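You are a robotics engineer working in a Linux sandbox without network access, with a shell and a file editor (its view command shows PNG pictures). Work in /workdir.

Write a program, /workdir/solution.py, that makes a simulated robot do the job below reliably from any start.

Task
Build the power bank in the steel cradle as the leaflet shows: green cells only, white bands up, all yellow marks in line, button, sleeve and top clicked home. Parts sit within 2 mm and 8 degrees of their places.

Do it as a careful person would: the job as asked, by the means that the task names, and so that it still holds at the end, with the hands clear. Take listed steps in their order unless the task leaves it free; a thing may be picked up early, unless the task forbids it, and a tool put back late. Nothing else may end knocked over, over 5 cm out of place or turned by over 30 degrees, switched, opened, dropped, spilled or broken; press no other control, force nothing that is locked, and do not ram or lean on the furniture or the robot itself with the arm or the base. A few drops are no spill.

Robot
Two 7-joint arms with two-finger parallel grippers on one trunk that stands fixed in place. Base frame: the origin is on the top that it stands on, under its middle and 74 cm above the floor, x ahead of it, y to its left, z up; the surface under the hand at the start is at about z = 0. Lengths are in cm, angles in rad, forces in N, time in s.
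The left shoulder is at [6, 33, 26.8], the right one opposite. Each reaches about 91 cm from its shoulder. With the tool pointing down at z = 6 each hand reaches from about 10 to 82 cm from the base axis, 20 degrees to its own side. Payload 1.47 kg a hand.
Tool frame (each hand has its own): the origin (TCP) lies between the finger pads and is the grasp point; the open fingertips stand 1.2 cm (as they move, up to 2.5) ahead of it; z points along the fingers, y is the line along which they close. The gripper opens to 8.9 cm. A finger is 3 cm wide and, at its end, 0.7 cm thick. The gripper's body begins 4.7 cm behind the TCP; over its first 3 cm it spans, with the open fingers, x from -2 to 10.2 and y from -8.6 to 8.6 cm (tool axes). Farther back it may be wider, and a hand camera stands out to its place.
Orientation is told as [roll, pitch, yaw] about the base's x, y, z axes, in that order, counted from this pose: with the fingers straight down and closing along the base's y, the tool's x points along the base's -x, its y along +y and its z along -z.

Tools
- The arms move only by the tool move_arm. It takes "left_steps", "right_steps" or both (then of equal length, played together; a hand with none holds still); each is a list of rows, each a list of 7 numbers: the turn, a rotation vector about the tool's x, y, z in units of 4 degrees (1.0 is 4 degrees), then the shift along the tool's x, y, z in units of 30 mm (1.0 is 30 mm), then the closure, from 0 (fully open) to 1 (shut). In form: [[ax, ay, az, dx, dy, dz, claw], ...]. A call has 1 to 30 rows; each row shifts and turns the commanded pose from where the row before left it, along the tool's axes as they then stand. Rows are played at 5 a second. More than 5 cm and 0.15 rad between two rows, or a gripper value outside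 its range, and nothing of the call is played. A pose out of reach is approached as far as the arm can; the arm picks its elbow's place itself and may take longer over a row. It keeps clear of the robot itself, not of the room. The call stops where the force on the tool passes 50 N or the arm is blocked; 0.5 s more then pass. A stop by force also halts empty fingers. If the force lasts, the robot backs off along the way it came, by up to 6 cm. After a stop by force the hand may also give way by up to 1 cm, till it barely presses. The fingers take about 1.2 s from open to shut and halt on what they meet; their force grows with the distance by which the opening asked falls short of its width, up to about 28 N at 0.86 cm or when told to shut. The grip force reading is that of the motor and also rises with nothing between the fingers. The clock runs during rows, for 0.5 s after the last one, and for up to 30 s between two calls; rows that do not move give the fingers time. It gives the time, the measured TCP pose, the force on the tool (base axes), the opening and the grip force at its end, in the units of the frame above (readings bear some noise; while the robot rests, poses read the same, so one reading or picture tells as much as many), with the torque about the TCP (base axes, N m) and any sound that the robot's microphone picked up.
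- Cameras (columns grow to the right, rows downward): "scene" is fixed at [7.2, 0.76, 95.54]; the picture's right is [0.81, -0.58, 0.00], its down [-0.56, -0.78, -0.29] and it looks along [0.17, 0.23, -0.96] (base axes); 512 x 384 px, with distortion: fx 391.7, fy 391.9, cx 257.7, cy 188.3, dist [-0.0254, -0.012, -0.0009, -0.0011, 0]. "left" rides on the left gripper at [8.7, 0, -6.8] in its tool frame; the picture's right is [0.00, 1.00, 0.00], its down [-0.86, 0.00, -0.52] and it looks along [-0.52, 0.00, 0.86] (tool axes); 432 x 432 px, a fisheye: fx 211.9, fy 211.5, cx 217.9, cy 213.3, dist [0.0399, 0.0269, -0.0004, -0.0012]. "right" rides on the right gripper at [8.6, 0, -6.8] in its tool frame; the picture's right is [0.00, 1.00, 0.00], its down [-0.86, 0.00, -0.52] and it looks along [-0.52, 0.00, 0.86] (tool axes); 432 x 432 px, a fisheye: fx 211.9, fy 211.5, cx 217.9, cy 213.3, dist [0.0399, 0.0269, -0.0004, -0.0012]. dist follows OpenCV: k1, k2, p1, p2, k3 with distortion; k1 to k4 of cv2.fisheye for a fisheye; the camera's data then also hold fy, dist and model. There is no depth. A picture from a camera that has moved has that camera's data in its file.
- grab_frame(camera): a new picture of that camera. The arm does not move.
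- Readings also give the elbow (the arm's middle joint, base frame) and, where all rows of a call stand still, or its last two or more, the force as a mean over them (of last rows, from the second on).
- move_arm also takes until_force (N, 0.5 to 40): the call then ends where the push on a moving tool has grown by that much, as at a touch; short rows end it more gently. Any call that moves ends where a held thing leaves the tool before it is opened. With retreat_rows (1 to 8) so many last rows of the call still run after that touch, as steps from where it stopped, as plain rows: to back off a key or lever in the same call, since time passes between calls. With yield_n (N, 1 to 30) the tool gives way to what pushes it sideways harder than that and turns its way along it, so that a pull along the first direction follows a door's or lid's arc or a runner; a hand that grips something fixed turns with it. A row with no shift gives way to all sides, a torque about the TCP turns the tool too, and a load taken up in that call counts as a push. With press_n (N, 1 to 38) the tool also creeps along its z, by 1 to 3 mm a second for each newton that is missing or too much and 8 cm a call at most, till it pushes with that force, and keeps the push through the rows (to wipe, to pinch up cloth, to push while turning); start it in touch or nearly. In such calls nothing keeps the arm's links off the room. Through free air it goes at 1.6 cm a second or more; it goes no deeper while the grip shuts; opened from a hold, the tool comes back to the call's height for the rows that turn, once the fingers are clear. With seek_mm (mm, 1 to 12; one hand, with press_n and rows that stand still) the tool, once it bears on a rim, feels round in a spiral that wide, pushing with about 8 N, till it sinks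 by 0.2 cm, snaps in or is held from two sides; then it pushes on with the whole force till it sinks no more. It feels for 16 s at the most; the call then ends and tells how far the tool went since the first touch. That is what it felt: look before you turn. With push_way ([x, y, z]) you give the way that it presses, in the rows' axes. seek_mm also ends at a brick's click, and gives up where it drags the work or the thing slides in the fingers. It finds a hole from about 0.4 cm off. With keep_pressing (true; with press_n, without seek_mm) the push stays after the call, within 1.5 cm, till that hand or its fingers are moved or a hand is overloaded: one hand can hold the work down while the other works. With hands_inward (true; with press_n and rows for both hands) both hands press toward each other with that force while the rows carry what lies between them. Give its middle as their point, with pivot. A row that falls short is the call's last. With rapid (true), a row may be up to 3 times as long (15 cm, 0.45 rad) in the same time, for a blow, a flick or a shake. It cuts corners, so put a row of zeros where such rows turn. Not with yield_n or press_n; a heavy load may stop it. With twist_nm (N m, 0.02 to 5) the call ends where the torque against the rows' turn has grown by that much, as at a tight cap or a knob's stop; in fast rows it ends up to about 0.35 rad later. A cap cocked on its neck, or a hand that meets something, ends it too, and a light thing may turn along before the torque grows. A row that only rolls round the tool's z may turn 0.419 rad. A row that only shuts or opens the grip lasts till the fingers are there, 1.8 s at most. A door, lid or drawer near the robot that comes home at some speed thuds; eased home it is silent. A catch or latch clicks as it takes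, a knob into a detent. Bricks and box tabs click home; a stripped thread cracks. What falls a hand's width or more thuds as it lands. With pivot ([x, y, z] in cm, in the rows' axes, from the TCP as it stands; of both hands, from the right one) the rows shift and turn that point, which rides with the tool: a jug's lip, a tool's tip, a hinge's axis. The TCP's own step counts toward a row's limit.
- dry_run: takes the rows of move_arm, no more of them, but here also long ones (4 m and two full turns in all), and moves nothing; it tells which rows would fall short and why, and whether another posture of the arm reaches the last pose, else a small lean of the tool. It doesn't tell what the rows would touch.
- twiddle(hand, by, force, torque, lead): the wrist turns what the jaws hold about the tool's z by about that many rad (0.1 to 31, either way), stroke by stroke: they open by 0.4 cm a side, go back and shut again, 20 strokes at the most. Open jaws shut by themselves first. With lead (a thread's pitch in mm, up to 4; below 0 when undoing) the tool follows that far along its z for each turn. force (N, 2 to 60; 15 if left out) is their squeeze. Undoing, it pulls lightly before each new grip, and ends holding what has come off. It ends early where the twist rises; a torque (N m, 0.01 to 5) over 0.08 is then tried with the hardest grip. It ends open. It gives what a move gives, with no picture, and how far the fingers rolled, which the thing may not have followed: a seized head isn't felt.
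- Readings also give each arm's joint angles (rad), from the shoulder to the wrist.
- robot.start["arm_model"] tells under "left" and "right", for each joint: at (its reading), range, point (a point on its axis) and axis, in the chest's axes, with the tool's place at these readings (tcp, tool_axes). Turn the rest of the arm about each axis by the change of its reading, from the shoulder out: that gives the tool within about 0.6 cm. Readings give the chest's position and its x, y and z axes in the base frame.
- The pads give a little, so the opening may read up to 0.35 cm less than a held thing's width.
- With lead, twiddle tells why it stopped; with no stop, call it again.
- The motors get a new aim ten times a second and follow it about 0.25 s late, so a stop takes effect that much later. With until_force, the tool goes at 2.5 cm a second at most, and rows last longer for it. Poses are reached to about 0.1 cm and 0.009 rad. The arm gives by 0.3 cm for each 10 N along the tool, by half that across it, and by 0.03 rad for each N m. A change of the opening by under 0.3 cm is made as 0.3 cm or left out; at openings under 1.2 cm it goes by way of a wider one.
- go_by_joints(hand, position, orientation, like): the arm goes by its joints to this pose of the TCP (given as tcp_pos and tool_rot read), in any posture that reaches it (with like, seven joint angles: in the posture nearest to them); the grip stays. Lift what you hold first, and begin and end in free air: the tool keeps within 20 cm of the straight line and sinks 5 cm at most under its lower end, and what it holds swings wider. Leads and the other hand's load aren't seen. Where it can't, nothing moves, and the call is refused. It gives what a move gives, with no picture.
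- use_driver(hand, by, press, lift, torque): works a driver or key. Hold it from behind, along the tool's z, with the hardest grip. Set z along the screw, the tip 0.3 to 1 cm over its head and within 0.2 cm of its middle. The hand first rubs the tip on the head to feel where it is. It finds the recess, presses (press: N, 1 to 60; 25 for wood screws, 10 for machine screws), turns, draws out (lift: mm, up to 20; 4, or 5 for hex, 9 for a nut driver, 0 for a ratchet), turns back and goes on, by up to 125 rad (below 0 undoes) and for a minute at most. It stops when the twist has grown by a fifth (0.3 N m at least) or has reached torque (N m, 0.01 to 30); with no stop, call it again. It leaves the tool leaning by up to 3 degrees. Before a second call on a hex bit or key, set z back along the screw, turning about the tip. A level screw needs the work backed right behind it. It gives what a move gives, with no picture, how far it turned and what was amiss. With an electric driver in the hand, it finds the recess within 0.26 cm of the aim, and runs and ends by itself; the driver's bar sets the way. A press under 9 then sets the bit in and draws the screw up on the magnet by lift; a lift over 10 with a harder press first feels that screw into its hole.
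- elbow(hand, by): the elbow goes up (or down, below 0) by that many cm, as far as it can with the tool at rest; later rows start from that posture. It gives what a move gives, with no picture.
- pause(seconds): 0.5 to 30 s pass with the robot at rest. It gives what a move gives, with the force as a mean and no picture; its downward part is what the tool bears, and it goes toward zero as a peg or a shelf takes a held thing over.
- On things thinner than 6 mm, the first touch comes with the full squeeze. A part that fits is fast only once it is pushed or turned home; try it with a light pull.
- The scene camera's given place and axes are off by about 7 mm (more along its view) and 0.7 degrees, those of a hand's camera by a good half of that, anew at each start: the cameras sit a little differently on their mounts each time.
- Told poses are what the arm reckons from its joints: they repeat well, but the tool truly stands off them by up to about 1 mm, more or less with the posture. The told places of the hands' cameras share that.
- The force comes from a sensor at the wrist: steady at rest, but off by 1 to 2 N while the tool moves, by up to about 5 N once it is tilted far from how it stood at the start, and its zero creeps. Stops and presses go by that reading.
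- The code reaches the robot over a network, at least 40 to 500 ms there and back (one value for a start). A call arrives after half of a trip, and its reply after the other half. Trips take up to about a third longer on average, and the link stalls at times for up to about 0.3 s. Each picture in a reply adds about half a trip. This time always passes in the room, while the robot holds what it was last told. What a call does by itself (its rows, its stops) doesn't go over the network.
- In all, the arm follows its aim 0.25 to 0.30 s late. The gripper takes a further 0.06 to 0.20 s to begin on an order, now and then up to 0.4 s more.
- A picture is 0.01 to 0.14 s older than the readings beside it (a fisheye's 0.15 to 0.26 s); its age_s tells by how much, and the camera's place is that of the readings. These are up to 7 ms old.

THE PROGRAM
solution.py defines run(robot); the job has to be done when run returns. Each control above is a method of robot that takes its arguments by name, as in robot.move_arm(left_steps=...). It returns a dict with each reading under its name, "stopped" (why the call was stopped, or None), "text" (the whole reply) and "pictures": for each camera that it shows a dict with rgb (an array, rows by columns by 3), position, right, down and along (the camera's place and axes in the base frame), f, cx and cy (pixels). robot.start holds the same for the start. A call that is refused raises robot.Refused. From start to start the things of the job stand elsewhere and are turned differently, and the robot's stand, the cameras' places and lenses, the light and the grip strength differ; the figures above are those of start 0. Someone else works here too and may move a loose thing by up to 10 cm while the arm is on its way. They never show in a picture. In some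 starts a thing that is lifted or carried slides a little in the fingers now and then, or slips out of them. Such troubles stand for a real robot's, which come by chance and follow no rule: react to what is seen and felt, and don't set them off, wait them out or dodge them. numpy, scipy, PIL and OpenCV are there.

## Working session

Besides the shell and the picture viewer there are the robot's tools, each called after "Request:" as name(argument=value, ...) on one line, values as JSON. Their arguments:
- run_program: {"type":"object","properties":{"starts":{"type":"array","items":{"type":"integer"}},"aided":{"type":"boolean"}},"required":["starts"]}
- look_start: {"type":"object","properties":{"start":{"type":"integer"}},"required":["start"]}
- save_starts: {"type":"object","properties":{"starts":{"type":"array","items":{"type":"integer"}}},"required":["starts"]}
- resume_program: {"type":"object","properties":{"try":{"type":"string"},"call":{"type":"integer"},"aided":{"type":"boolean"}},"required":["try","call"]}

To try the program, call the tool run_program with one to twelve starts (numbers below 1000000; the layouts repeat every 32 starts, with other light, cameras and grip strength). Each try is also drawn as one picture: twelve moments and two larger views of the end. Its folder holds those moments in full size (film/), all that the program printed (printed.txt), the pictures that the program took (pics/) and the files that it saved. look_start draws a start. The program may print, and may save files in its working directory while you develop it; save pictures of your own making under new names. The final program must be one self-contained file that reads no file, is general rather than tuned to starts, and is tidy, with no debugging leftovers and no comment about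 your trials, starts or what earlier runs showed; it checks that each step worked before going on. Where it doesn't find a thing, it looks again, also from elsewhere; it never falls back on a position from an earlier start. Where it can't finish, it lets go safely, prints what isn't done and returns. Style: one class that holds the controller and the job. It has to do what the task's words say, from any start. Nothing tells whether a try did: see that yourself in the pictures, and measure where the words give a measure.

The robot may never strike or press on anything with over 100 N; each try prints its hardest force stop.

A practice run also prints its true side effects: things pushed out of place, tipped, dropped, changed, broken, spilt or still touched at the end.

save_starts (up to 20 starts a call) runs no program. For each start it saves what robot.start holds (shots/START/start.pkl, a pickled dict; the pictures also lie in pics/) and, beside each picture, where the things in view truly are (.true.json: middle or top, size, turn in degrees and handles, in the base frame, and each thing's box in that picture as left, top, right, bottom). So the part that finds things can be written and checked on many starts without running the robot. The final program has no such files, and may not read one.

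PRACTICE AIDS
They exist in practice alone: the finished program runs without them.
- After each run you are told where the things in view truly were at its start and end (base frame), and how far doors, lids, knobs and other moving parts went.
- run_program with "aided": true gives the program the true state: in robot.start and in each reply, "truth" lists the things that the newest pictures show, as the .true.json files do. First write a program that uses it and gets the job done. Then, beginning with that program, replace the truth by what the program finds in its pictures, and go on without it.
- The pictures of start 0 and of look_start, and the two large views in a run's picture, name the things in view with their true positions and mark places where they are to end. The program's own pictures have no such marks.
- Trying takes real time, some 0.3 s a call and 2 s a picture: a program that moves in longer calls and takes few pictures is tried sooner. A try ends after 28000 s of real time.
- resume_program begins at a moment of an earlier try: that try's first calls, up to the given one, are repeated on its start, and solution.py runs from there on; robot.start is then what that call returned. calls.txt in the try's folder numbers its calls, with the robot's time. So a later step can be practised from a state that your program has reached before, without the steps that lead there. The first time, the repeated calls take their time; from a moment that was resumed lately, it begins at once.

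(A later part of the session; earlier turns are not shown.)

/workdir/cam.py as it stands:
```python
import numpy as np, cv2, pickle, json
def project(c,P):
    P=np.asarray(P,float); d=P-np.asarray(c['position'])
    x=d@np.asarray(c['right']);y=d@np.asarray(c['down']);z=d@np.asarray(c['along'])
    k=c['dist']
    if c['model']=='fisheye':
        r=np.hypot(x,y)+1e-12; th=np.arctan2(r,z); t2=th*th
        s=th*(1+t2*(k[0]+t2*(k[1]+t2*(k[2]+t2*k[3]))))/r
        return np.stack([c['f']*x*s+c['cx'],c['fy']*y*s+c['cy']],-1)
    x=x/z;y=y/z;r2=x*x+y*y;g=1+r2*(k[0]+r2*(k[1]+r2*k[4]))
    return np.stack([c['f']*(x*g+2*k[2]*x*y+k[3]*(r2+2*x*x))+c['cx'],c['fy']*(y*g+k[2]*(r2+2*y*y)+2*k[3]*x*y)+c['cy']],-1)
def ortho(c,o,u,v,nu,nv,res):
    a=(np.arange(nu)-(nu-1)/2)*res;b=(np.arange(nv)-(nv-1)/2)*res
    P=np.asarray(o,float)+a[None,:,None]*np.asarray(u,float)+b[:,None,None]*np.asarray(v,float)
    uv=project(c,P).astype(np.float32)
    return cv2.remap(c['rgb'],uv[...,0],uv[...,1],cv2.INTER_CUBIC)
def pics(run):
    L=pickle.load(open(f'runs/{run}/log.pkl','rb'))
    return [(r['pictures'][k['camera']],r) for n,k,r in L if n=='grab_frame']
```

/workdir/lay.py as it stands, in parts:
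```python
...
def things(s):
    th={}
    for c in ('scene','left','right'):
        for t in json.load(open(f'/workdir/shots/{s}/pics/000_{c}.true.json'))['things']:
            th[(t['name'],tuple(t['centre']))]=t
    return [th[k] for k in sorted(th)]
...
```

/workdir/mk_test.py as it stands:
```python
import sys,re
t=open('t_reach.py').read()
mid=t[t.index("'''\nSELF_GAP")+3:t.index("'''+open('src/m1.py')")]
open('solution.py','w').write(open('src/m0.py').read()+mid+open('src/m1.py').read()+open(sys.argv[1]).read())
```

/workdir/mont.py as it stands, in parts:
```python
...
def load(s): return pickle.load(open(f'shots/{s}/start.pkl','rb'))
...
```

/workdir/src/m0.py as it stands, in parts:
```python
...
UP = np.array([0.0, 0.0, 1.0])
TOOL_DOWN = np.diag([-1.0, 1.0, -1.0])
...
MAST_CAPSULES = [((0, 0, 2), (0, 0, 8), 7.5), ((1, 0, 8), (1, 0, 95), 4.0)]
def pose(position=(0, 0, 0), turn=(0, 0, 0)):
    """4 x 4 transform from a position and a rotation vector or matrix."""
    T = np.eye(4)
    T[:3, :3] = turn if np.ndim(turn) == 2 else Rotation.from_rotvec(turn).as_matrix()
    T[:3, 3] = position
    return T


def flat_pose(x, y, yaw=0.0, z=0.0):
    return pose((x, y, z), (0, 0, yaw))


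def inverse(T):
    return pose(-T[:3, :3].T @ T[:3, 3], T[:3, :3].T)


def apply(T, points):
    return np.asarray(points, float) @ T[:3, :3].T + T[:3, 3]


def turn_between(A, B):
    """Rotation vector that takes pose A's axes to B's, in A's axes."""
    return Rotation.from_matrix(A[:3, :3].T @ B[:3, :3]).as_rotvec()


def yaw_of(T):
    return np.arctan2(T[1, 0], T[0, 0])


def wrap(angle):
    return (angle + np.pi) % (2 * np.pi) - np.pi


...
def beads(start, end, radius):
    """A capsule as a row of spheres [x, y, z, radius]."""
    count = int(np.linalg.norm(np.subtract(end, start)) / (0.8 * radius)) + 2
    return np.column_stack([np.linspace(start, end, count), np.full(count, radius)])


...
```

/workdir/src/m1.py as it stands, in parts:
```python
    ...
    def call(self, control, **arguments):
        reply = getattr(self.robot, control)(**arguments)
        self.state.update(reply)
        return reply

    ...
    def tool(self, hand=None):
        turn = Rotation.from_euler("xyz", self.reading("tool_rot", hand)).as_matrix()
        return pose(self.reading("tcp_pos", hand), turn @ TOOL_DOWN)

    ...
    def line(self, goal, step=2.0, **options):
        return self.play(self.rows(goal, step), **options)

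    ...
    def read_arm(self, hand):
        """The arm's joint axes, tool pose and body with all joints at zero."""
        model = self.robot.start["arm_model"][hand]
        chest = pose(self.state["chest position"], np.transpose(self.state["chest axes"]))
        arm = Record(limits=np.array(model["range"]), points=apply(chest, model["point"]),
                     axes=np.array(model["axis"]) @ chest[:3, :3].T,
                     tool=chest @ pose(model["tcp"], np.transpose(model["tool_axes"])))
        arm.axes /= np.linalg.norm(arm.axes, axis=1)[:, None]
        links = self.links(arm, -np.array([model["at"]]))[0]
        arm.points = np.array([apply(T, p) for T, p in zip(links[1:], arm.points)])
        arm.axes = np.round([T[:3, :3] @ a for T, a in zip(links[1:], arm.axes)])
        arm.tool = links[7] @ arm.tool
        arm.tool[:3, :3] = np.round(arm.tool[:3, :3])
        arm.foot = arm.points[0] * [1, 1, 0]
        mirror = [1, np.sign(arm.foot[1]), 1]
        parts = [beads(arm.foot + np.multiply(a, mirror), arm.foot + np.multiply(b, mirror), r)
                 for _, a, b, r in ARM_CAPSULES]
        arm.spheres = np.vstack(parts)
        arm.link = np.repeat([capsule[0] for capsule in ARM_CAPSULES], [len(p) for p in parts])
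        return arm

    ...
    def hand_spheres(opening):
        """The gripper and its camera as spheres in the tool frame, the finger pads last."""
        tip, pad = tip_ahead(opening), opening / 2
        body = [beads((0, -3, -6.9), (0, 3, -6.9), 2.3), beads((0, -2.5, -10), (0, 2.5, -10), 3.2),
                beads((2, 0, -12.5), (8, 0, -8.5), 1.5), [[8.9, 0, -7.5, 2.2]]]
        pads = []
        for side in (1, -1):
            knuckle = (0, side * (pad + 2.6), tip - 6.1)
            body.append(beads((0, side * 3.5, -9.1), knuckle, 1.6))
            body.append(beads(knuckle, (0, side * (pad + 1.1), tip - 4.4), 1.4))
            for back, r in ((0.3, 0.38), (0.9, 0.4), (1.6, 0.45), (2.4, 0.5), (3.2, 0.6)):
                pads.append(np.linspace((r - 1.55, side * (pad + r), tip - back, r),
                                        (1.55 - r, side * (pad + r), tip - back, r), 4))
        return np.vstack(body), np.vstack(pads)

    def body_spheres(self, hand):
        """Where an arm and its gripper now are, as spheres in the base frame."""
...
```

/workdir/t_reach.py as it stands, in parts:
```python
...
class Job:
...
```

```bash
cd /workdir && head -40 runs/012_start118/calls.txt | tr '\n' ';'; cat > x5.py <<'EOF'

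def run(robot):
    import pickle
    np.set_printoptions(precision=2,suppress=True,linewidth=200)
    j=Job(robot); C=flat_pose(56.29,31.38,np.radians(-135)); j.claw['left']=1.0
    def show(tag):
        r=j.call('pause',seconds=1); T=j.tool(); F=T[:3,:3].T@r['left_ft_force']; M=T[:3,:3].T@r['left_wrist_torque']*100
        print(tag,'pos',apply(inverse(C),T[:3,3]),'yaw',round(np.degrees(yaw_of(inverse(C)@T)),1),'Flocal',C[:3,:3].T@r['left_ft_force'],'Ftool',F,'M',M,'p',np.cross(F,M)/(F@F+1e-9))
    show('start')
    for yaw in (33,0,-33,-60,-90,90):
        j.line(C@flat_pose(-10,-12,yaw_of(inverse(C)@j.tool()@pose(turn=TOOL_DOWN)),14)@pose(turn=TOOL_DOWN))
        j.line(C@flat_pose(-10,-12,np.radians(yaw),14)@pose(turn=TOOL_DOWN)); j.line(C@flat_pose(-14,-12,np.radians(yaw),14)@pose(turn=TOOL_DOWN))
        r=j.line(C@flat_pose(-27,-12,np.radians(yaw),14)@pose(turn=TOOL_DOWN),0.5,until_force=3)
        show('touch %d'%yaw)
        if r['stopped']: j.line(pose(C[:3,:3]@[-.25,0,0])@j.tool(),0.1); show('   push')
EOF
python3 mk_test.py x5.py
```

```text
1 1.5 s go_by_joints;2 2.9 s go_by_joints;3 4.3 s go_by_joints;4 4.5 s grab_frame;5 6.3 s go_by_joints;6 6.4 s grab_frame;7 8.2 s go_by_joints;8 8.3 s grab_frame;9 10.4 s go_by_joints;10 12.2 s go_by_joints;11 12.4 s grab_frame;12 15.4 s go_by_joints;13 18.2 s go_by_joints;14 21.0 s go_by_joints;15 21.2 s grab_frame;16 23.7 s go_by_joints;17 26.0 s go_by_joints;18 28.2 s go_by_joints;19 28.4 s grab_frame;20 30.7 s move_arm;21 32.4 s go_by_joints;22 33.9 s go_by_joints;23 34.1 s grab_frame;24 35.3 s move_arm;25 36.5 s move_arm;26 38.6 s move_arm;27 38.8 s grab_frame;28 40.2 s move_arm;29 42.9 s pause;30 45.8 s move_arm;31 45.9 s grab_frame;32 48.0 s move_arm;33 49.1 s go_by_joints;34 49.2 s grab_frame;35 50.5 s move_arm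;36 51.6 s move_arm;37 53.6 s move_arm;38 53.7 s grab_frame;39 55.2 s move_arm;40 57.9 s pause;
```

```bash
cd /workdir && sed -i 's/(33,0,-33,-60,-90,90)/(33,0,-33,-60)/' x5.py && python3 mk_test.py x5.py
```

```text
(no output)
```

Request:
resume_program(try="012_start118", call=29)

```text
start 118: the program ran to its end; ended at 94 s after 29 calls; force stops 0; side effects: none; picture: runs/013_start118/film.png
truly, at the start (base frame, cm): black cell shell middle [60.5, 53.2, 1.8], turned -12.0 degrees; green cell middle [44.4, 28.3, 3.3], turned -131.0 degrees; green cell middle [38.8, 47.4, 3.3], turned 116.0 degrees; green cell middle [69.7, 30.7, 3.3], turned 64.0 degrees; green cell middle [52.7, 19.4, 3.3], turned -150.0 degrees; white contact cap middle [66.6, 44.7, 0.8], turned 47.0 degrees; blue charge board middle [39.4, 33.8, 0.8], turned 148.0 degrees; orange button middle [54.8, 40.9, 0.6], turned -115.0 degrees; teal sleeve middle [63.9, 25.2, 2.7], turned 55.0 degrees; black top cap middle [45.3, 49.6, 0.6], turned -156.0 degrees; wiring chart middle [38.9, -27.6, 14.0], turned -135.0 degrees; phone tester middle [18.1, -25.9, 4.7], turned -135.0 degrees; bench supply middle [27.6, -16.3, 4.0], turned -135.0 degrees; bench meter middle [37.2, -6.8, 4.0], turned -135.0 degrees; red test plug middle [17.5, -9.6, 0.6], turned -135.0 degrees; blue test plug middle [20.9, -6.2, 0.6], turned -135.0 degrees
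truly, at the end (base frame, cm): black cell shell middle [60.5, 53.2, 1.8], turned -12.0 degrees; green cell middle [44.4, 28.3, 3.3], turned -131.0 degrees; green cell middle [38.8, 47.4, 3.3], turned 116.0 degrees; green cell middle [69.7, 30.7, 3.3], turned 64.0 degrees; green cell middle [52.7, 19.4, 3.3], turned -150.0 degrees; white contact cap middle [66.6, 44.7, 0.8], turned 47.0 degrees; blue charge board middle [39.4, 33.8, 0.8], turned 148.0 degrees; orange button middle [54.8, 40.9, 0.6], turned -115.0 degrees; teal sleeve middle [63.9, 25.2, 2.7], turned 55.0 degrees; black top cap middle [45.3, 49.6, 0.6], turned -156.0 degrees; wiring chart middle [38.9, -27.6, 14.0], turned -135.0 degrees; steel cradle middle [56.3, 31.4, 1.2], turned -135.0 degrees; phone tester middle [18.1, -25.9, 4.7], turned -135.0 degrees; bench supply middle [27.6, -16.3, 4.0], turned -135.0 degrees; bench meter middle [37.2, -6.8, 4.0], turned -135.0 degrees; power bank leaflet middle [74.8, 14.9, 13.3], turned -136.0 degrees
start pos [-18.12 -12.35  11.27] yaw -146.9 Flocal [ 8.7   0.78 -4.9 ] Ftool [-7.64 -4.06  5.04] M [-30.55  12.15 -33.69] p [ 0.75 -4.1  -2.16]
touch 33 pos [-18.19 -11.99  14.06] yaw -147.3 Flocal [ 0.14 -0.14 -0.5 ] Ftool [-0.04 -0.19  0.5 ] M [-2.93  0.64  0.  ] p [-1.1  -5.06 -2.06]
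   push pos [-18.31 -11.89  13.96] yaw -146.9 Flocal [ 3.54 -0.71 -0.1 ] Ftool [-2.58 -2.52  0.08] M [-22.56  23.26 -22.07] p [ 4.14 -4.51 -8.98]
touch 0 pos [-17.18 -11.95  13.98] yaw -179.9 Flocal [ 2.12 -0.14  0.5 ] Ftool [-2.12 -0.14 -0.5 ] M [-0.74 23.33  1.05] p [  2.44   0.54 -10.39]
   push pos [-17.26 -11.96  13.9 ] yaw -179.9 Flocal [ 6.08 -1.27 -0.1 ] Ftool [-6.08 -1.29  0.03] M [-14.95  57.25  -1.99] p [ 0.02 -0.33 -9.51]
touch -33 pos [-18.24 -12.01  14.  ] yaw 147.2 Flocal [ 0.14 -0.28 -0.1 ] Ftool [-0.27 -0.16  0.1 ] M [-3.99  4.25  1.  ] p [ -5.33  -1.15 -16.36]
   push pos [-18.33 -12.03  13.89] yaw 147.0 Flocal [ 3.04 -0.49 -0.5 ] Ftool [-2.82  1.24  0.47] M [ 9.22 23.48 12.04] p [ 0.4   3.94 -7.98]
touch -60 pos [-21.57 -12.04  13.97] yaw 120.0 Flocal [ 0.35 -0.35 -0.3 ] Ftool [-0.48  0.13  0.3 ] M [1.81 6.77 0.97] p [ -5.59   2.98 -10.31]
   push pos [-21.69 -12.06  13.91] yaw 119.6 Flocal [ 2.97 -0.85 -1.  ] Ftool [-2.21  2.17  0.97] M [17.37 10.94 20.99] p [ 3.32  6.   -5.87]
```

```bash
cd /workdir && python3 - <<'EOF'
import pickle,cv2,numpy as np
from cam import project
P=pickle.load(open('runs/012_start103/pics.pkl','rb'))
print([p[0] for p in P])
def crop(p,h=54,z=4,c=None):
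    im=p[1]['rgb']; T=p[2]
    tag=p[0]; name=tag.rsplit(' ',1)[0]
    t=min([t for t in p[4] if t['name']==name],key=lambda t:np.linalg.norm(np.array(t['centre'][:2])-T[:2,3]))
    u,v=project(p[1],t['centre']).astype(int)
    c=im[max(v-h,0):v+h,u-h:u+h][::-1,::-1]
    c=(255*(c/255.)**0.7).astype(np.uint8)
    return cv2.resize(c,(480,480),interpolation=cv2.INTER_CUBIC)
g=lambda n,k=0:[p for p in P if p[0]==n][k]
ims=[crop(g('black cell shell grip'),60),crop(g('black cell shell done'),64),crop(g('green cell grip'),40),
crop(g('white contact cap grip'),54),crop(g('white contact cap done'),50),crop(g('blue charge board pre'),26),
crop(g('blue charge board done'),32),crop(g('orange button done'),32),crop(g('black top cap grip'),54)]
cv2.imwrite('v/a.png',np.vstack([np.hstack(ims[i:i+3]) for i in (0,3,6)])[...,::-1])
EOF
```

```text
['survey', 'survey', 'survey', 'survey', 'survey', 'survey', 'black cell shell pre', 'black cell shell grip', 'black cell shell hover', 'black cell shell down', 'black cell shell done', 'green cell pre', 'green cell grip', 'green cell hover', 'green cell down', 'green cell done', 'green cell pre', 'green cell grip', 'green cell hover', 'green cell down', 'green cell done', 'green cell pre', 'green cell grip', 'green cell hover', 'green cell down', 'green cell done', 'green cell pre', 'green cell grip', 'green cell hover', 'green cell down', 'green cell done', 'white contact cap pre', 'white contact cap grip', 'white contact cap hover', 'white contact cap down', 'white contact cap done', 'blue charge board pre', 'blue charge board grip', 'blue charge board hover', 'blue charge board down', 'blue charge board done', 'orange button pre', 'orange button grip', 'orange button hover', 'orange button down', 'orange button done', 'teal sleeve pre', 'teal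 sleeve grip', 'teal sleeve hover', 'teal sleeve down', 'teal sleeve loose', 'teal sleeve done', 'black top cap pre', 'black top cap grip', 'black top cap hover', 'black top cap down', 'black top cap loose', 'black top cap done']
```

View /workdir/v/a.png

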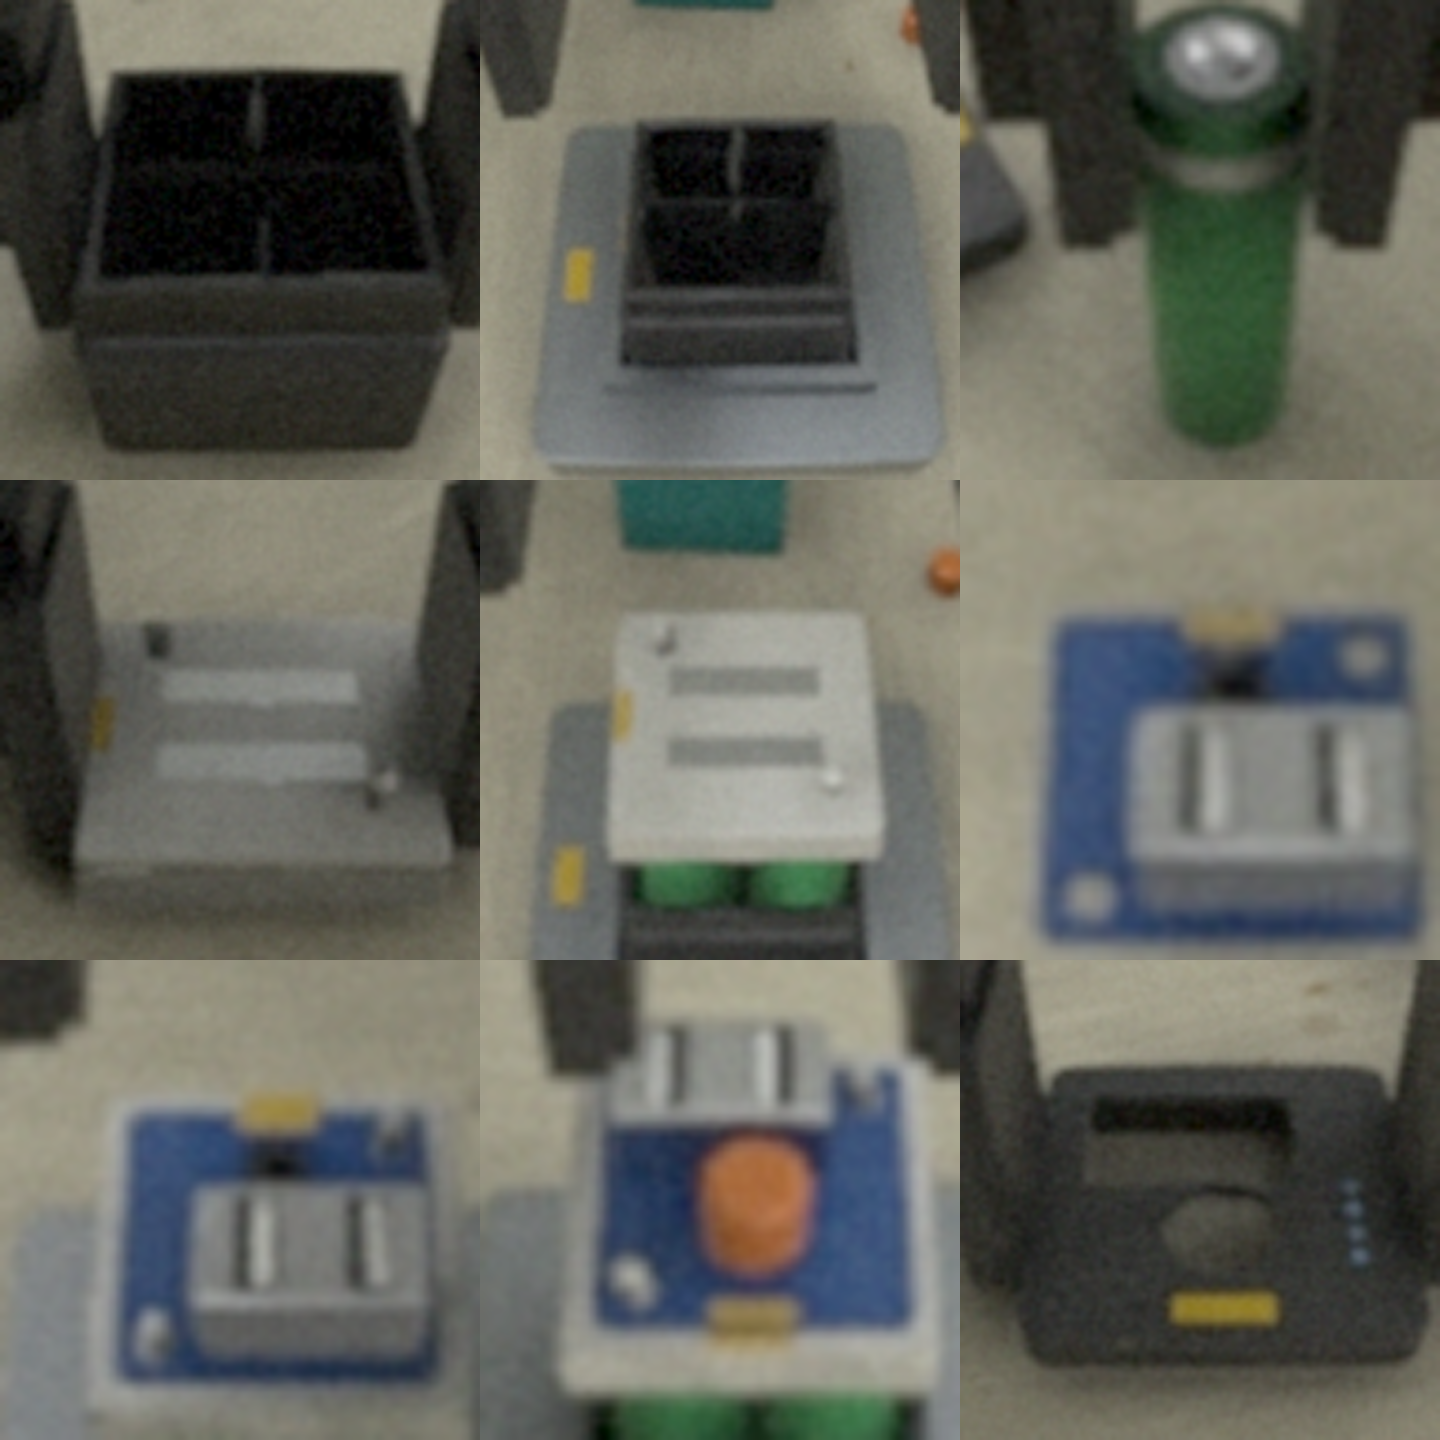

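```bash
cd /workdir && cat > src/m0b.py <<'EOF'


def prism(x, y, low, high, half_x, half_y=None, corner=0.0):
    """An upright solid whose outline is a rounded rectangle, with points along that outline."""
    half = np.array([half_x, half_y or half_x])
    angles = np.concatenate([np.linspace(0, np.pi / 2, 10) + k * np.pi / 2 for k in range(4)])
    quarter = np.repeat([(1, 1), (-1, 1), (-1, -1), (1, -1)], 10, axis=0)
    ring = (x, y) + quarter * (half - corner) + corner * np.c_[np.cos(angles), np.sin(angles)]
    closed = np.vstack([ring, ring[:1]])
    run = np.r_[0, np.cumsum(np.linalg.norm(np.diff(closed, axis=0), axis=1))]
    count = int(np.clip(run[-1] / 0.25, 12, 90))
    spots = (np.arange(count) + 0.5) * run[-1] / count
    outline, ahead = (np.column_stack([np.interp(s, run, axis) for axis in closed.T])
                      for s in (spots, spots + 0.01))
    sides = np.c_[np.cos(np.arange(16) * np.pi / 8), np.sin(np.arange(16) * np.pi / 8)]
    return Record(middle=np.array([x, y, (low + high) / 2]), half=np.r_[half, (high - low) / 2],
                  low=low, high=high, ring=ring, outline=outline, along=(ahead - outline) / 0.01,
                  normals=np.vstack([np.c_[sides, np.zeros(16)], UP, -UP]),
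                  limits=np.r_[(sides @ ring.T).max(1), high, -low])


def disc(x, y, low, high, radius):
    return prism(x, y, low, high, radius, corner=radius)


def flat(x, y, z, half_x, half_y=None, corner=0.0):
    """An outline drawn on a level face."""
    return prism(x, y, z, z, half_x, half_y, corner)
EOF
cat > geo.py <<'EOF'
GEO=dict(
 cradle=dict(solids=[[0,0,0,1.6,4.8,4.8,1.0],[0,0,1.6,2.4,3.15,3.15,0.1]],lines=[[0,0,2.4,2.4,2.58,2.58,0]],mark=[0,-3.9,1.6,1.6,.7,.3,0]),
 shell=dict(solids=[[0,0,0,2.6,2.5,2.5,.35],[0,0,2.6,3.6,2.28,2.28,0.05]],lines=[],mark=[0,-2.5,1.1,2.1,.5,.02,0]),
 cell=dict(solids=[[0,0,0,6.45,.9,.9,.9]],lines=[[0,0,6.45,6.45,.52,.52,.52]],mark=[0,0,5.3,5.7,.9,.9,.9]),
 cap=dict(solids=[[0,0,0,1.0,2.25,2.25,.15]],lines=[[.75,0,1,1,.3,1.3,0],[-.75,0,1,1,.3,1.3,0]],mark=[0,-2.05,1,1,.5,.15,0]),
 board=dict(solids=[[0,0,0,.16,1.9,1.9,.1],[-.36,.93,.16,1.5,1.3,.75,.1]],lines=[[1.5,1.35,.16,.16,.25,.25,.25],[-1.5,-1.35,.16,.16,.25,.25,.25]],mark=[0,-1.65,.16,.16,.5,.2,0]),
 button=dict(solids=[[0,0,0,1.1,.6,.6,.6]],lines=[],mark=None),
 sleeve=dict(solids=[[0,0,0,5.4,2.5,2.5,.35]],lines=[[0,0,5.4,5.4,2.33,2.33,.2]],mark=None),
 top=dict(solids=[[0,0,.5,1.1,2.5,2.5,.35],[0,0,0,.5,2.28,2.28,.2]],lines=[[-.36,.93,1.1,1.1,1.44,.87,0],[0,-.7,1.1,1.1,.72,.72,.72]],mark=[0,-2,1.1,1.1,.65,.22,0]))
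EOF
cat > src/m2.py <<'EOF'

    # ------------------------------------------------------------------ pictures

    def view_of(self, picture, hand):
        """A hand camera's picture, with what the fits need to know of it."""
        axes = np.transpose([picture["right"], picture["down"], picture["along"]])
        rgb = cv2.GaussianBlur(picture["rgb"].astype(np.float32), (0, 0), 0.7)
        robot = np.vstack([self.body_spheres("left"), self.body_spheres("right"),
                           *(beads(*capsule) for capsule in MAST_CAPSULES)])
        robot = robot[np.linalg.norm(robot[:, :3] - picture["position"], axis=1) > robot[:, 3] + 2]
        view = Record(hand=hand, rgb=rgb, robot=robot, lens=picture["dist"],
                      told=pose(picture["position"], Rotation.from_matrix(axes).as_matrix()),
                      focal=np.array([picture["f"], picture["fy"]]),
                      middle=np.array([picture["cx"], picture["cy"]]))
        gx, gy = cv2.Sobel(rgb, -1, 1, 0) / 8, cv2.Sobel(rgb, -1, 0, 1) / 8
        slopes = np.array([np.linalg.norm(gx * np.cos(a) + gy * np.sin(a), axis=2)
                           for a in np.arange(8, dtype=np.float32) * np.float32(np.pi / 8)])
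        usual = cv2.GaussianBlur(slopes.max(0), (0, 0), 2.5) + 2 * np.median(slopes.max(0))
        view.edges = np.clip((slopes - np.roll(slopes, 4, 0)) / usual, 0, 1).astype(np.float16)
        return view

    def camera(self, view):
        return view.told @ self.mounts[view.hand]

    def project(self, view, points):
        """Pixels of points given in the base frame."""
        local = apply(inverse(self.camera(view)), points)
        radius = np.linalg.norm(local[..., :2], axis=-1) + 1e-9
        angle = np.arctan2(radius, local[..., 2])
        bent = angle * np.polyval([*view.lens[::-1], 1], angle ** 2)
        return view.middle + view.focal * local[..., :2] * (bent / radius)[..., None]

    def rays(self, view, pixels):
        """Directions, in the base frame, in which pixels look."""
        plane = (pixels - view.middle) / view.focal
        angle = bent = np.linalg.norm(plane, axis=-1, keepdims=True) + 1e-9
        for _ in range(6):
            angle = bent / np.polyval([*view.lens[::-1], 1], angle ** 2)
        local = np.concatenate([plane / bent * np.sin(angle), np.cos(angle)], -1)
        return local @ self.camera(view)[:3, :3].T

    @staticmethod
    def sample(image, pixels):
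        grid = pixels.reshape(len(pixels), -1, 2).astype(np.float32)
        values = cv2.remap(image, grid, None, cv2.INTER_LINEAR, borderMode=cv2.BORDER_REPLICATE)
        return values.reshape(pixels.shape[:-1] + image.shape[2:])

    def in_sight(self, view, points, things):
        """Which points lie in the picture, hidden neither by the robot nor by those things."""
        eye, pixels = self.camera(view)[:3, 3], self.project(view, points)
        size = np.array(view.rgb.shape[1::-1])
        seen = ((pixels > 4) & (pixels < size - 5)).all(1)
        seen &= np.linalg.norm((pixels - view.middle) / view.focal, axis=1) < 1.12
        ways, centres = points[seen] - eye, view.robot[:, :3] - eye
        dots, squares = ways @ centres.T, (ways ** 2).sum(1, keepdims=True)
        share = np.clip(dots / squares, 0, 1)
        gaps = (centres ** 2).sum(1) - 2 * share * dots + share ** 2 * squares
        clear = (gaps > (1.12 * view.robot[:, 3] + 0.06) ** 2).all(1)
        for thing in things:
            into = inverse(thing.pose)
            for solid in thing.kind.solids:
                outside = solid.normals @ apply(into, eye) - solid.limits + 0.04
                rates = ways @ (solid.normals @ into[:3, :3]).T + 1e-12
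                enter = np.where(rates < 0, -outside / rates, 0).max(1)
                clear &= enter > np.where(rates > 0, -outside / rates, 1).min(1)
        seen[seen] = clear
        return seen

    def edges_of(self, view, thing):
        """Points on a thing's edges as this view has them, and the way each edge runs."""
        eye, kind = apply(inverse(thing.pose), self.camera(view)[:3, 3]), thing.kind
        points, ways = [], []
        for shape in kind.solids + kind.lines + kind.marks:
            for z in {shape.high, shape.low if shape.half[2] > 0.1 else shape.high}:
                points.append(np.insert(shape.outline, 2, z, axis=1))
                ways.append(np.insert(shape.along, 2, 0, axis=1))
            heights = np.arange(shape.low + 0.15, shape.high - 0.1, 0.25)
            bearing = np.angle((shape.ring - eye[:2]) @ [1, 1j] / ((shape.middle - eye) @ [1, 1j, 0]))
            if np.ptp(bearing) < 2.5:
                for side in shape.ring[[bearing.argmin(), bearing.argmax()]]:
                    points.append(np.c_[np.tile(side, (len(heights), 1)), heights])
                    ways.append(np.tile(UP, (len(heights), 1)))
        return apply(thing.pose, np.vstack(points)), np.vstack(ways) @ thing.pose[:3, :3].T

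    def shown_edges(self, view, things, others):
        """The visible edge points of things, and the direction across each edge in the picture."""
        points, ways = (np.vstack(x) for x in zip(*(self.edges_of(view, t) for t in things)))
        seen = self.in_sight(view, points, [*things, *others])
        points, ways = points[seen], ways[seen]
        across = (self.project(view, points + 0.01 * ways) - self.project(view, points))[:, ::-1]
        return points, across * [1, -1] / (np.linalg.norm(across, axis=1, keepdims=True) + 1e-12)

    def pixel_rates(self, view, points, frame):
        """How the pixels of points change as the points shift along and turn about a frame."""
        pixels, axes = self.project(view, points), frame[:3, :3].T
        moves = [*axes, *(np.cross(axis, points - frame[:3, 3]) for axis in axes)]
        return np.stack([self.project(view, points + 1e-4 * m) - pixels for m in moves], -1) / 1e-4

    def find_edges(self, view, pixels, across, reach):
        """How far across from each pixel the picture has an edge, and how clear that is (0..1)."""
        steps = np.arange(-4, 4.1, 0.5)
        spots = pixels[:, None] + steps[:, None] * across[:, None]
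        along = across[:, None, ::-1] * [1, -1]
        profile = sum(self.sample(view.rgb, spots + k * along) for k in (-1.2, 0, 1.2)) / 3
        slope = np.linalg.norm(profile[:, 2:] - profile[:, :-2], axis=2)
        before, at, after = slope[:, :-2], slope[:, 1:-1], slope[:, 2:]
        peaks = (at > before) & (at >= after) & (at > 0.3 * slope.max(1, keepdims=True))
        offsets = steps[2:-2] + 0.25 * (after - before) / np.maximum(2 * at - before - after, 1e-6)
        best = (peaks * at * np.exp(-0.5 * (offsets / reach) ** 2)).argmax(1)
        chosen = np.arange(len(pixels)), best
        found = peaks[chosen]
        return np.where(found, offsets[chosen], 0), found * np.clip(at[chosen] / 8 - 0.4, 0, 1)

    def fit(self, view, things, frame, spread, others=()):
        """Moves things as one, about a frame and within a spread, till their edges fit the view.

        Returns the move, the share of edge points that the picture bears out, and those points.
        """
        total, prior = np.zeros(6), np.diag(1 / np.square(spread))
        for reach in (2.0, 1.5, 1.0, 1.0, 0.8):
            move = frame @ pose(total[:3], total[3:]) @ inverse(frame)
            moved = [Record(kind=t.kind, pose=move @ t.pose) for t in things]
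            points, across = self.shown_edges(view, moved, others)
            if len(points) < 10:
                return None
            pixels = self.project(view, points)
            offsets, clear = self.find_edges(view, pixels, across, reach)
            rates = np.einsum("ni,nij->nj", across, self.pixel_rates(view, points, move @ frame))
            step, left = np.zeros(6), offsets
            for _ in range(3):
                weights = clear / (1 + (1.5 * left / reach) ** 2) ** 2
                normal = rates.T * weights @ rates
                step = np.linalg.solve(normal + prior, rates.T * weights @ offsets - prior @ total)
                left = offsets - rates @ step
            total += step
        move = frame @ pose(total[:3], total[3:]) @ inverse(frame)
        return Record(view=view, move=move, change=total, across=across, weights=weights,
                      pixels=pixels + offsets[:, None] * across, count=len(points),
                      points=apply(inverse(moved[0].pose), points),
                      support=np.mean(np.minimum(2 * clear, 1) * (np.abs(left) < 0.8)))

    def adjust(self, things):
        """Corrects the cameras' mounts and the things' places so that all sightings agree."""
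        hands = list(self.mounts)
        size = 6 * len(hands) + 3 * len(things)
        for scale in (3.0, 1.5, 0.8, 0.6):
            normal, pull = 1e-3 * np.eye(size), np.zeros(size)
            for i, mount in enumerate(self.mounts.values()):
                own = np.arange(6 * i, 6 * i + 6)
                normal[own, own] = 1 / MOUNT_SPREAD ** 2
                pull[own] = -np.r_[mount[:3, 3], turn_between(np.eye(4), mount)] / MOUNT_SPREAD ** 2
            for i, thing in enumerate(things):
                for seen in thing.sightings:
                    view, points = seen.view, apply(thing.pose, seen.points)
                    offsets = ((seen.pixels - self.project(view, points)) * seen.across).sum(1)
                    rates = np.concatenate([
                        -self.pixel_rates(view, points, self.camera(view)),
                        self.pixel_rates(view, points, pose(thing.pose[:3, 3]))[..., [0, 1, 5]]], 2)
                    rates = np.einsum("ni,nij->nj", seen.across, rates)
                    weights = seen.weights / (1 + (offsets / scale) ** 2) * min(1, 60 / seen.count)
                    own = np.r_[6 * hands.index(view.hand) + np.arange(6),
                                6 * len(hands) + 3 * i + np.arange(3)]
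                    normal[np.ix_(own, own)] += rates.T * weights @ rates
                    pull[own] += rates.T * weights @ offsets
            step = np.linalg.solve(normal, pull)
            for hand, change in zip(hands, step[:6 * len(hands)].reshape(-1, 6)):
                self.mounts[hand] = self.mounts[hand] @ pose(change[:3], change[3:])
            for thing, (x, y, yaw) in zip(things, step[6 * len(hands):].reshape(-1, 3)):
                turned = flat_pose(0, 0, yaw * (not thing.kind.round or thing.pose[2, 2] ** 2 < 0.5))
                thing.pose = pose(thing.pose[:3, 3] + (x, y, 0), (turned @ thing.pose)[:3, :3])
EOF
sed -i 's/\[\[8.9, 0, -7.5, 2.2\]\]/[[9.4, 0, -8.0, 2.6]]/' src/m1.py
cat > tv.py <<'EOF'
import pickle,time,json,sys,os
os.environ['OMP_NUM_THREADS']='1'
from geo import GEO
exec(open('src/m0.py').read()+open('src/m0b.py').read()+'''
SELF_GAP=3.3
MOUNT_SPREAD=np.array([.3,.3,.4,.006,.006,.006])
JOINT_WEIGHTS=np.array([1,1,1,1,.7,.7,.35])
class Job:
    def __init__(self,robot):
        self.robot=robot; self.state=dict(robot.start); self.hand='left'; self.claw={'left':0.,'right':0.}
        self.arms={h:self.read_arm(h) for h in ('left','right')}; self.mounts={h:np.eye(4) for h in self.arms}
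'''+open('src/m1.py').read()+open('src/m2.py').read())
np.set_printoptions(precision=2,suppress=True,linewidth=200)
def kinds(G): return {n:Record(name=n,solids=[prism(*p) for p in g['solids']],lines=[prism(*p) for p in g['lines']],marks=[prism(*g['mark'])] if g['mark'] else [],round=n in('cell','button')) for n,g in G.items()}
K=kinds(GEO)
NAMES={'steel cradle':'cradle','black cell shell':'shell','green cell':'cell','white contact cap':'cap','blue charge board':'board','orange button':'button','teal sleeve':'sleeve','black top cap':'top'}
def load(run):
    s=int(run.split('start')[1])%32
    j=Job(Record(start=pickle.load(open(f'shots/{s}/start.pkl','rb')))); out=[]
    for tag,pic,T,op,tr,q in pickle.load(open(f'runs/{run}/pics.pkl','rb')):
        j.state.update({'left_joint angles':q,'left_tcp_pos':T[:3,3],'left_tool_rot':Rotation.from_matrix(T[:3,:3]@TOOL_DOWN).as_euler('xyz'),'left_opening':op})
        v=j.view_of(pic,'left'); v.tag=tag; v.tool=T; v.raw=pic['rgb']; v.opening=op
        v.things=[Record(kind=K[NAMES[t['name']]],pose=flat_pose(*t['centre'][:2],np.radians(t['yaw']),t['foot_top_z'][0]),tilt=t['tilt']) for t in tr if t['name'] in NAMES]
        out.append(v)
    return j,out
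def overlay(j,v,things,others=(),half=None,size=480,gamma=.7):
    P,a=j.shown_edges(v,things,others); uv=j.project(v,P)
    c=((uv.max(0)+uv.min(0))/2).astype(int); h=half or int(np.ptp(uv,axis=0).max()/2+8); z=size/(2*h)
    M=np.array([[-z,0,size/2+z*c[0]],[0,-z,size/2+z*c[1]]],float)
    im=cv2.warpAffine((255*(v.raw/255.)**gamma).astype(np.uint8),M,(size,size),flags=cv2.INTER_CUBIC)
    for p in uv@M[:,:2].T+M[:,2]: cv2.circle(im,(int(p[0]*8),int(p[1]*8)),12,(255,0,0),-1,shift=3)
    return im
def sheet(ims,n,name='v/a.png'):
    ims=ims+[ims[0]*0]*(-len(ims)%n); cv2.imwrite(name,np.vstack([np.hstack(ims[i:i+n]) for i in range(0,len(ims),n)])[...,::-1])
def grid(j,v,t,others,r=0.9):
    P,a=j.shown_edges(v,[t],others)
    if len(P)<20: return None
    uv=j.project(v,P); R=j.pixel_rates(v,P,pose(t.pose[:3,3]))[...,:2]; g=np.arange(-r,r+.01,.075); c=np.stack(np.meshgrid(g,g),-1).reshape(-1,2)
    px=np.clip(np.rint(uv+np.einsum('nij,cj->cni',R,c)).astype(int),0,431); b=np.rint(np.arctan2(a[:,1],a[:,0])/(np.pi/8)).astype(int)%8
    sc=v.edges[b,px[...,1],px[...,0]].astype('f').mean(1); return Record(kind=t.kind,pose=pose((*c[sc.argmax()],0))@t.pose,score=sc.max())
def calibrate(j,V,verbose=False):
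    marks={}
    for it in range(2):
      for m in marks.values(): m.sightings=[]
      for v in V:
        if not(v.tag=='survey' or v.tag.endswith('pre')): continue
        for t in v.things:
            if t.pose[2,3]>0.05 or t.tilt or np.linalg.norm(t.pose[:3,3]-v.told[:3,3])>40: continue
            key=(t.kind.name,*np.round(t.pose[:2,3],1)); m=marks.setdefault(key,Record(kind=t.kind,pose=t.pose.copy(),true=t.pose,sightings=[]))
            oth=[o for o in v.things if o is not t]; g=grid(j,v,m,oth,.9 if it==0 else .15)
            if g is None: continue
            s=j.fit(v,[g],g.pose,[.3,.3,.1,.005,.005,.05],oth)
            if s and s.support>.45: m.sightings.append(s)
            if s and verbose and it: print(v.tag,key,s.count,round(float(g.score),2),round(s.support,2))
      L=[m for m in marks.values() if m.sightings]; j.adjust(L)
    return L
if __name__=='__main__':
    for run in sys.argv[1:]:
        t0=time.time(); j,V=load(run); t1=time.time(); L=calibrate(j,V); M=j.mounts['left']
        print(run,M[:3,3],np.degrees(turn_between(np.eye(4),M)),round(t1-t0,1),round(time.time()-t1,1))
        for m in L: print('  ',m.kind.name,len(m.sightings),m.pose[:2,3]-m.true[:2,3],round(np.degrees(wrap(yaw_of(m.pose)-yaw_of(m.true))),1),np.array([s.support for s in m.sightings]))
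EOF
python3 tv.py 012_start103 012_start111
```

```text
012_start103 [ 0.3   0.15 -0.53] [-0.13  0.38  0.37] 3.2 4.8
   shell 5 [ 0.   -0.12] -0.4 [0.5  0.6  0.5  0.52 0.6 ]
   cell 7 [ 0.   -0.05] 0.0 [0.76 0.75 0.87 0.82 0.82 0.78 0.73]
   cell 5 [-0.02 -0.05] 0.0 [0.73 0.75 0.8  0.45 0.55]
   cell 7 [ 0.03 -0.09] 0.0 [0.78 0.77 0.75 0.73 0.56 0.76 0.76]
   cap 9 [-0.   -0.11] -0.1 [0.79 0.9  0.69 0.76 0.92 0.92 0.84 0.81 0.72]
   board 12 [ 0.01 -0.09] 0.9 [0.68 0.79 0.6  0.57 0.95 0.71 0.65 0.68 0.75 0.48 0.68 0.64]
   button 5 [-0.03 -0.1 ] 0.0 [0.72 0.81 0.84 0.81 0.75]
   sleeve 10 [ 0.02 -0.09] 0.2 [0.71 0.58 0.58 0.75 0.86 0.74 0.73 0.68 0.67 0.61]
   top 15 [-0.04 -0.01] -0.2 [0.74 0.87 0.75 0.86 0.75 0.73 0.5  0.81 0.68 0.87 0.7  0.79 0.57 0.64 0.8 ]
   cradle 14 [ 0.   -0.08] 0.2 [0.61 0.68 0.6  0.75 0.67 0.52 0.64 0.54 0.56 0.56 0.5  0.66 0.64 0.53]
   cell 3 [ 0.01 -0.12] 0.0 [0.78 0.83 0.83]
012_start111 [ 0.34 -0.05 -0.31] [0.04 0.11 0.33] 3.2 5.4
   shell 7 [0.01 0.06] -0.2 [0.58 0.62 0.67 0.56 0.67 0.75 0.7 ]
   cell 7 [-0.01  0.09] 0.0 [0.85 0.78 0.77 0.78 0.8  0.76 0.85]
   cell 7 [0.02 0.03] 0.0 [0.86 0.82 0.79 0.79 0.81 0.82 0.84]
   cell 8 [0.02 0.07] 0.0 [0.81 0.82 0.88 0.77 0.76 0.73 0.81 0.87]
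   cell 10 [0.06 0.13] 0.0 [0.89 0.75 0.81 0.81 0.85 0.7  0.82 1.   0.82 0.81]
   cap 8 [0.09 0.05] -0.3 [0.95 0.83 0.86 0.84 0.96 1.   0.94 0.84]
   board 13 [0.01 0.09] 1.2 [0.69 0.65 0.48 0.7  0.87 0.68 0.71 0.8  0.8  0.79 0.73 0.62 0.64]
   button 14 [0.01 0.07] 0.0 [0.94 0.94 0.75 0.97 0.94 0.88 0.84 0.84 0.97 0.88 0.88 0.74 0.87 0.69]
   sleeve 8 [ 0.08 -0.03] 0.1 [0.89 0.73 0.73 1.   0.95 0.72 0.72 0.77]
   top 13 [0.03 0.1 ] -0.4 [0.83 0.86 0.93 0.83 0.87 0.81 0.7  0.92 0.77 0.9  0.78 0.81 0.82]
   cradle 16 [-0.04  0.05] -0.2 [0.7  0.74 0.59 0.74 0.74 0.63 0.61 0.75 0.5  0.64 0.8  0.61 0.59 0.59 0.52 0.58]
```

```bash
cd /workdir && cat > tgeo.py <<'EOF'
from tv import *
import tv,copy,pprint
runs=['012_start103','012_start111','012_start112','012_start115','012_start122','012_start121']
D=[]
for r in runs:
    j,V=load(r); calibrate(j,V); D.append((j,V))
G=copy.deepcopy(GEO)
def jac(kind,local):
    shapes=kind.solids+kind.lines+kind.marks; J=np.zeros((len(local),3,7*len(shapes))); 
    d=[]
    for s in shapes:
        ring=np.vstack([s.outline,s.ring]); dxy=np.linalg.norm(local[:,None,:2]-ring,axis=2).min(1); d.append(dxy+np.maximum(0,np.maximum(s.low-local[:,2],local[:,2]-s.high)))
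    own=np.argmin(d,0)
    for i,(p,k) in enumerate(zip(local,own)):
        s=shapes[k]; q=np.sign(p[:2]-s.middle[:2]); o=7*k
        n=s.along[np.linalg.norm(s.outline-p[:2],axis=1).argmin()][::-1]*[1,-1]
        J[i,0,o]=J[i,1,o+1]=1
        if abs(p[2]-s.high)<1e-3: J[i,2,o+3]=1
        elif abs(p[2]-s.low)<1e-3: J[i,2,o+2]=1
        J[i,0,o+4]=q[0]; J[i,1,o+5]=q[1]; J[i,:2,o+6]=n-q
    return J,own
for it in range(3):
  K=kinds(G)
  for name,kind in K.items():
    shapes=G[name]['solids']+G[name]['lines']+([G[name]['mark']] if G[name]['mark'] else []); n=7*len(shapes); H=np.zeros((n,n)); g=np.zeros(n); sup=[]; st=np.zeros((len(shapes),2,2))
    for j,V in D:
      for v in V:
        for t in v.things:
            if t.kind.name!=name or t.pose[2,3]>0.05 or t.tilt or np.linalg.norm(t.pose[:3,3]-v.told[:3,3])>27: continue
            if not v.tag.endswith(('survey','pre','grip','done')): continue
            oth=[o for o in v.things if o is not t]; m=Record(kind=kind,pose=t.pose)
            s=j.fit(v,[m],m.pose,[.3,.3,.03,.002,.002,.05],oth)
            if not s or s.support<.45 or s.count<30: continue
            T=s.move@m.pose; P=apply(T,s.points); r=((s.pixels-j.project(v,P))*s.across).sum(1)
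            R=np.einsum('ni,nij->nj',s.across,j.pixel_rates(v,P,T)); Jg,own=jac(kind,s.points); A=np.einsum('nk,nkp->np',R[:,:3],Jg); B=R[:,[0,1,2,5]]
            w=np.sqrt(s.weights)*(s.weights>0.02); BB=np.linalg.inv(B.T*w@B+np.diag([10,10,1000,400])); AB=A.T*w@B
            H+=A.T*w@A-AB@BB@AB.T; g+=A.T*w@r-AB@BB@(B.T*w@r); sup.append(s.support)
            for k in range(len(shapes)):
                for b,sel in enumerate((abs(Jg[:,2,7*k+2])<.5,abs(Jg[:,2,7*k+2])>.5)):
                    st[k,b]+=((own==k)&sel&(s.weights>.25)).sum(),((own==k)&sel).sum()
    cols=[]
    for k,p in enumerate(shapes):
        e=lambda *i:np.isin(np.arange(n),7*k+np.array(i))*1.
        rnd=p[4]==p[6]; sq=p[4]==p[5]; fl=p[2]==p[3]
        if p[0]: cols.append(e(0))
        if p[1]: cols.append(e(1))
        if fl: pass
        else:
            cols.append(e(3))
            if p[2]: cols.append(e(2))
        if rnd: cols.append(e(4,5,6))
        elif sq: cols.append(e(4,5))
        else: cols+= [e(4)]+([e(5)] if p[5]>.05 else [])
        if not rnd and p[6]>=.1: cols.append(e(6))
    C=np.array(cols).T; d=C@np.linalg.solve(C.T@H@C+200*np.eye(C.shape[1]),C.T@g)
    for k,p in enumerate(shapes): p[:]=[round(float(x),3) for x in np.array(p)+np.clip(1.3*d[7*k:7*k+7],-.12,.12)]
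    tops=[p[3] for p in G[name]['solids']]
    for p in shapes:
        if p[2]==p[3]: p[2]=p[3]=min(tops,key=lambda z:abs(z-p[2]))
    if it==2:
        print(name,len(sup),round(np.mean(sup),2))
        for p,s in zip(shapes,st): print('    ',np.round(p,2),s[:,0]/(s[:,1]+1e-9))
pickle.dump(G,open('G.pkl','wb'))
j,V=D[1]; ims=[]
for tag in ['black cell shell grip','black cell shell pre','green cell grip','white contact cap grip','blue charge board pre','orange button pre','teal sleeve grip','black top cap grip','black cell shell down']:
    v=[v for v in V if v.tag==tag][0]; name='cradle' if 'down' in tag else NAMES[tag.rsplit(' ',1)[0]]
    t=min([t for t in v.things if t.kind.name==name],key=lambda t:np.linalg.norm(t.pose[:2,3]-v.tool[:2,3])); oth=[o for o in v.things if o is not t]
    m=Record(kind=kinds(G)[name],pose=t.pose); s=j.fit(v,[m],m.pose,[.3,.3,.03,.002,.002,.05],oth); m.pose=s.move@m.pose
    ims.append(overlay(j,v,[m],oth))
sheet(ims,3)
EOF
time python3 tgeo.py
```

```text
cradle 121 0.65
     [0.   0.   0.   1.62 4.75 4.75 0.75] [0.62 0.37]
     [0.   0.   1.68 2.48 3.16 3.16 0.09] [0.42 0.67]
     [0.   0.   2.48 2.48 2.71 2.71 0.  ] [0.32 0.  ]
     [ 0.   -3.98  1.62  1.62  0.7   0.3   0.  ] [0.73 0.  ]
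shell 19 0.68
     [0.   0.   0.   2.53 2.47 2.47 0.38] [0.72 0.72]
     [0.   0.   2.65 3.53 2.27 2.27 0.05] [0.5  0.37]
     [ 0.   -2.52  1.1   2.17  0.51  0.02  0.  ] [0.72 0.75]
cell 90 0.85
     [0.   0.   0.   6.38 0.88 0.88 0.88] [0.76 0.83]
     [0.   0.   6.38 6.38 0.52 0.52 0.52] [0.81 0.  ]
     [0.   0.   5.43 5.89 0.9  0.9  0.9 ] [0.75 0.61]
cap 46 0.81
     [0.   0.   0.   0.89 2.23 2.23 0.2 ] [0.87 0.36]
     [0.7  0.   0.89 0.89 0.3  1.31 0.  ] [0.84 0.  ]
     [-0.7   0.    0.89  0.89  0.3   1.31  0.  ] [0.85 0.  ]
     [ 0.   -2.09  0.89  0.89  0.5   0.15  0.  ] [0.77 0.  ]
board 52 0.86
     [0.   0.   0.   0.12 1.91 1.91 0.33] [0.89 0.  ]
     [-0.39  0.84  0.27  1.5   1.28  0.76  0.24] [0.75 0.53]
     [1.39 1.41 0.12 0.12 0.19 0.19 0.19] [0.89 0.  ]
     [-1.39 -1.37  0.12  0.12  0.19  0.19  0.19] [0.94 0.  ]
     [ 0.   -1.76  0.12  0.12  0.51  0.19  0.  ] [0.65 0.  ]
button 0 nan
     [0.   0.   0.   1.   0.59 0.59 0.59] [0. 0.]
sleeve 63 0.76
     [0.   0.   0.   5.29 2.5  2.5  0.44] [0.6  0.71]
     [0.   0.   5.29 5.29 2.33 2.33 0.28] [0.67 0.  ]
top 67 0.83
     [0.   0.   0.41 1.07 2.5  2.5  0.44] [0.78 0.8 ]
     [0.   0.   0.   0.5  2.29 2.29 0.2 ] [0.2  0.69]
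     [-0.39  0.87  1.07  1.07  1.45  0.89  0.  ] [0.67 0.  ]
     [ 0.   -0.77  1.07  1.07  0.75  0.75  0.75] [0.47 0.  ]
     [ 0.   -2.1   1.07  1.07  0.62  0.2   0.  ] [0.95 0.  ]
numpy/_core/fromnumeric.py:3860: RuntimeWarning: Mean of empty slice.
  return _methods._mean(a, axis=axis, dtype=dtype,
numpy/_core/_methods.py:144: RuntimeWarning: invalid value encountered in scalar divide
  ret = ret.dtype.type(ret / rcount)

real	1m31.337s
user	1m26.428s
sys	0m4.333s
```

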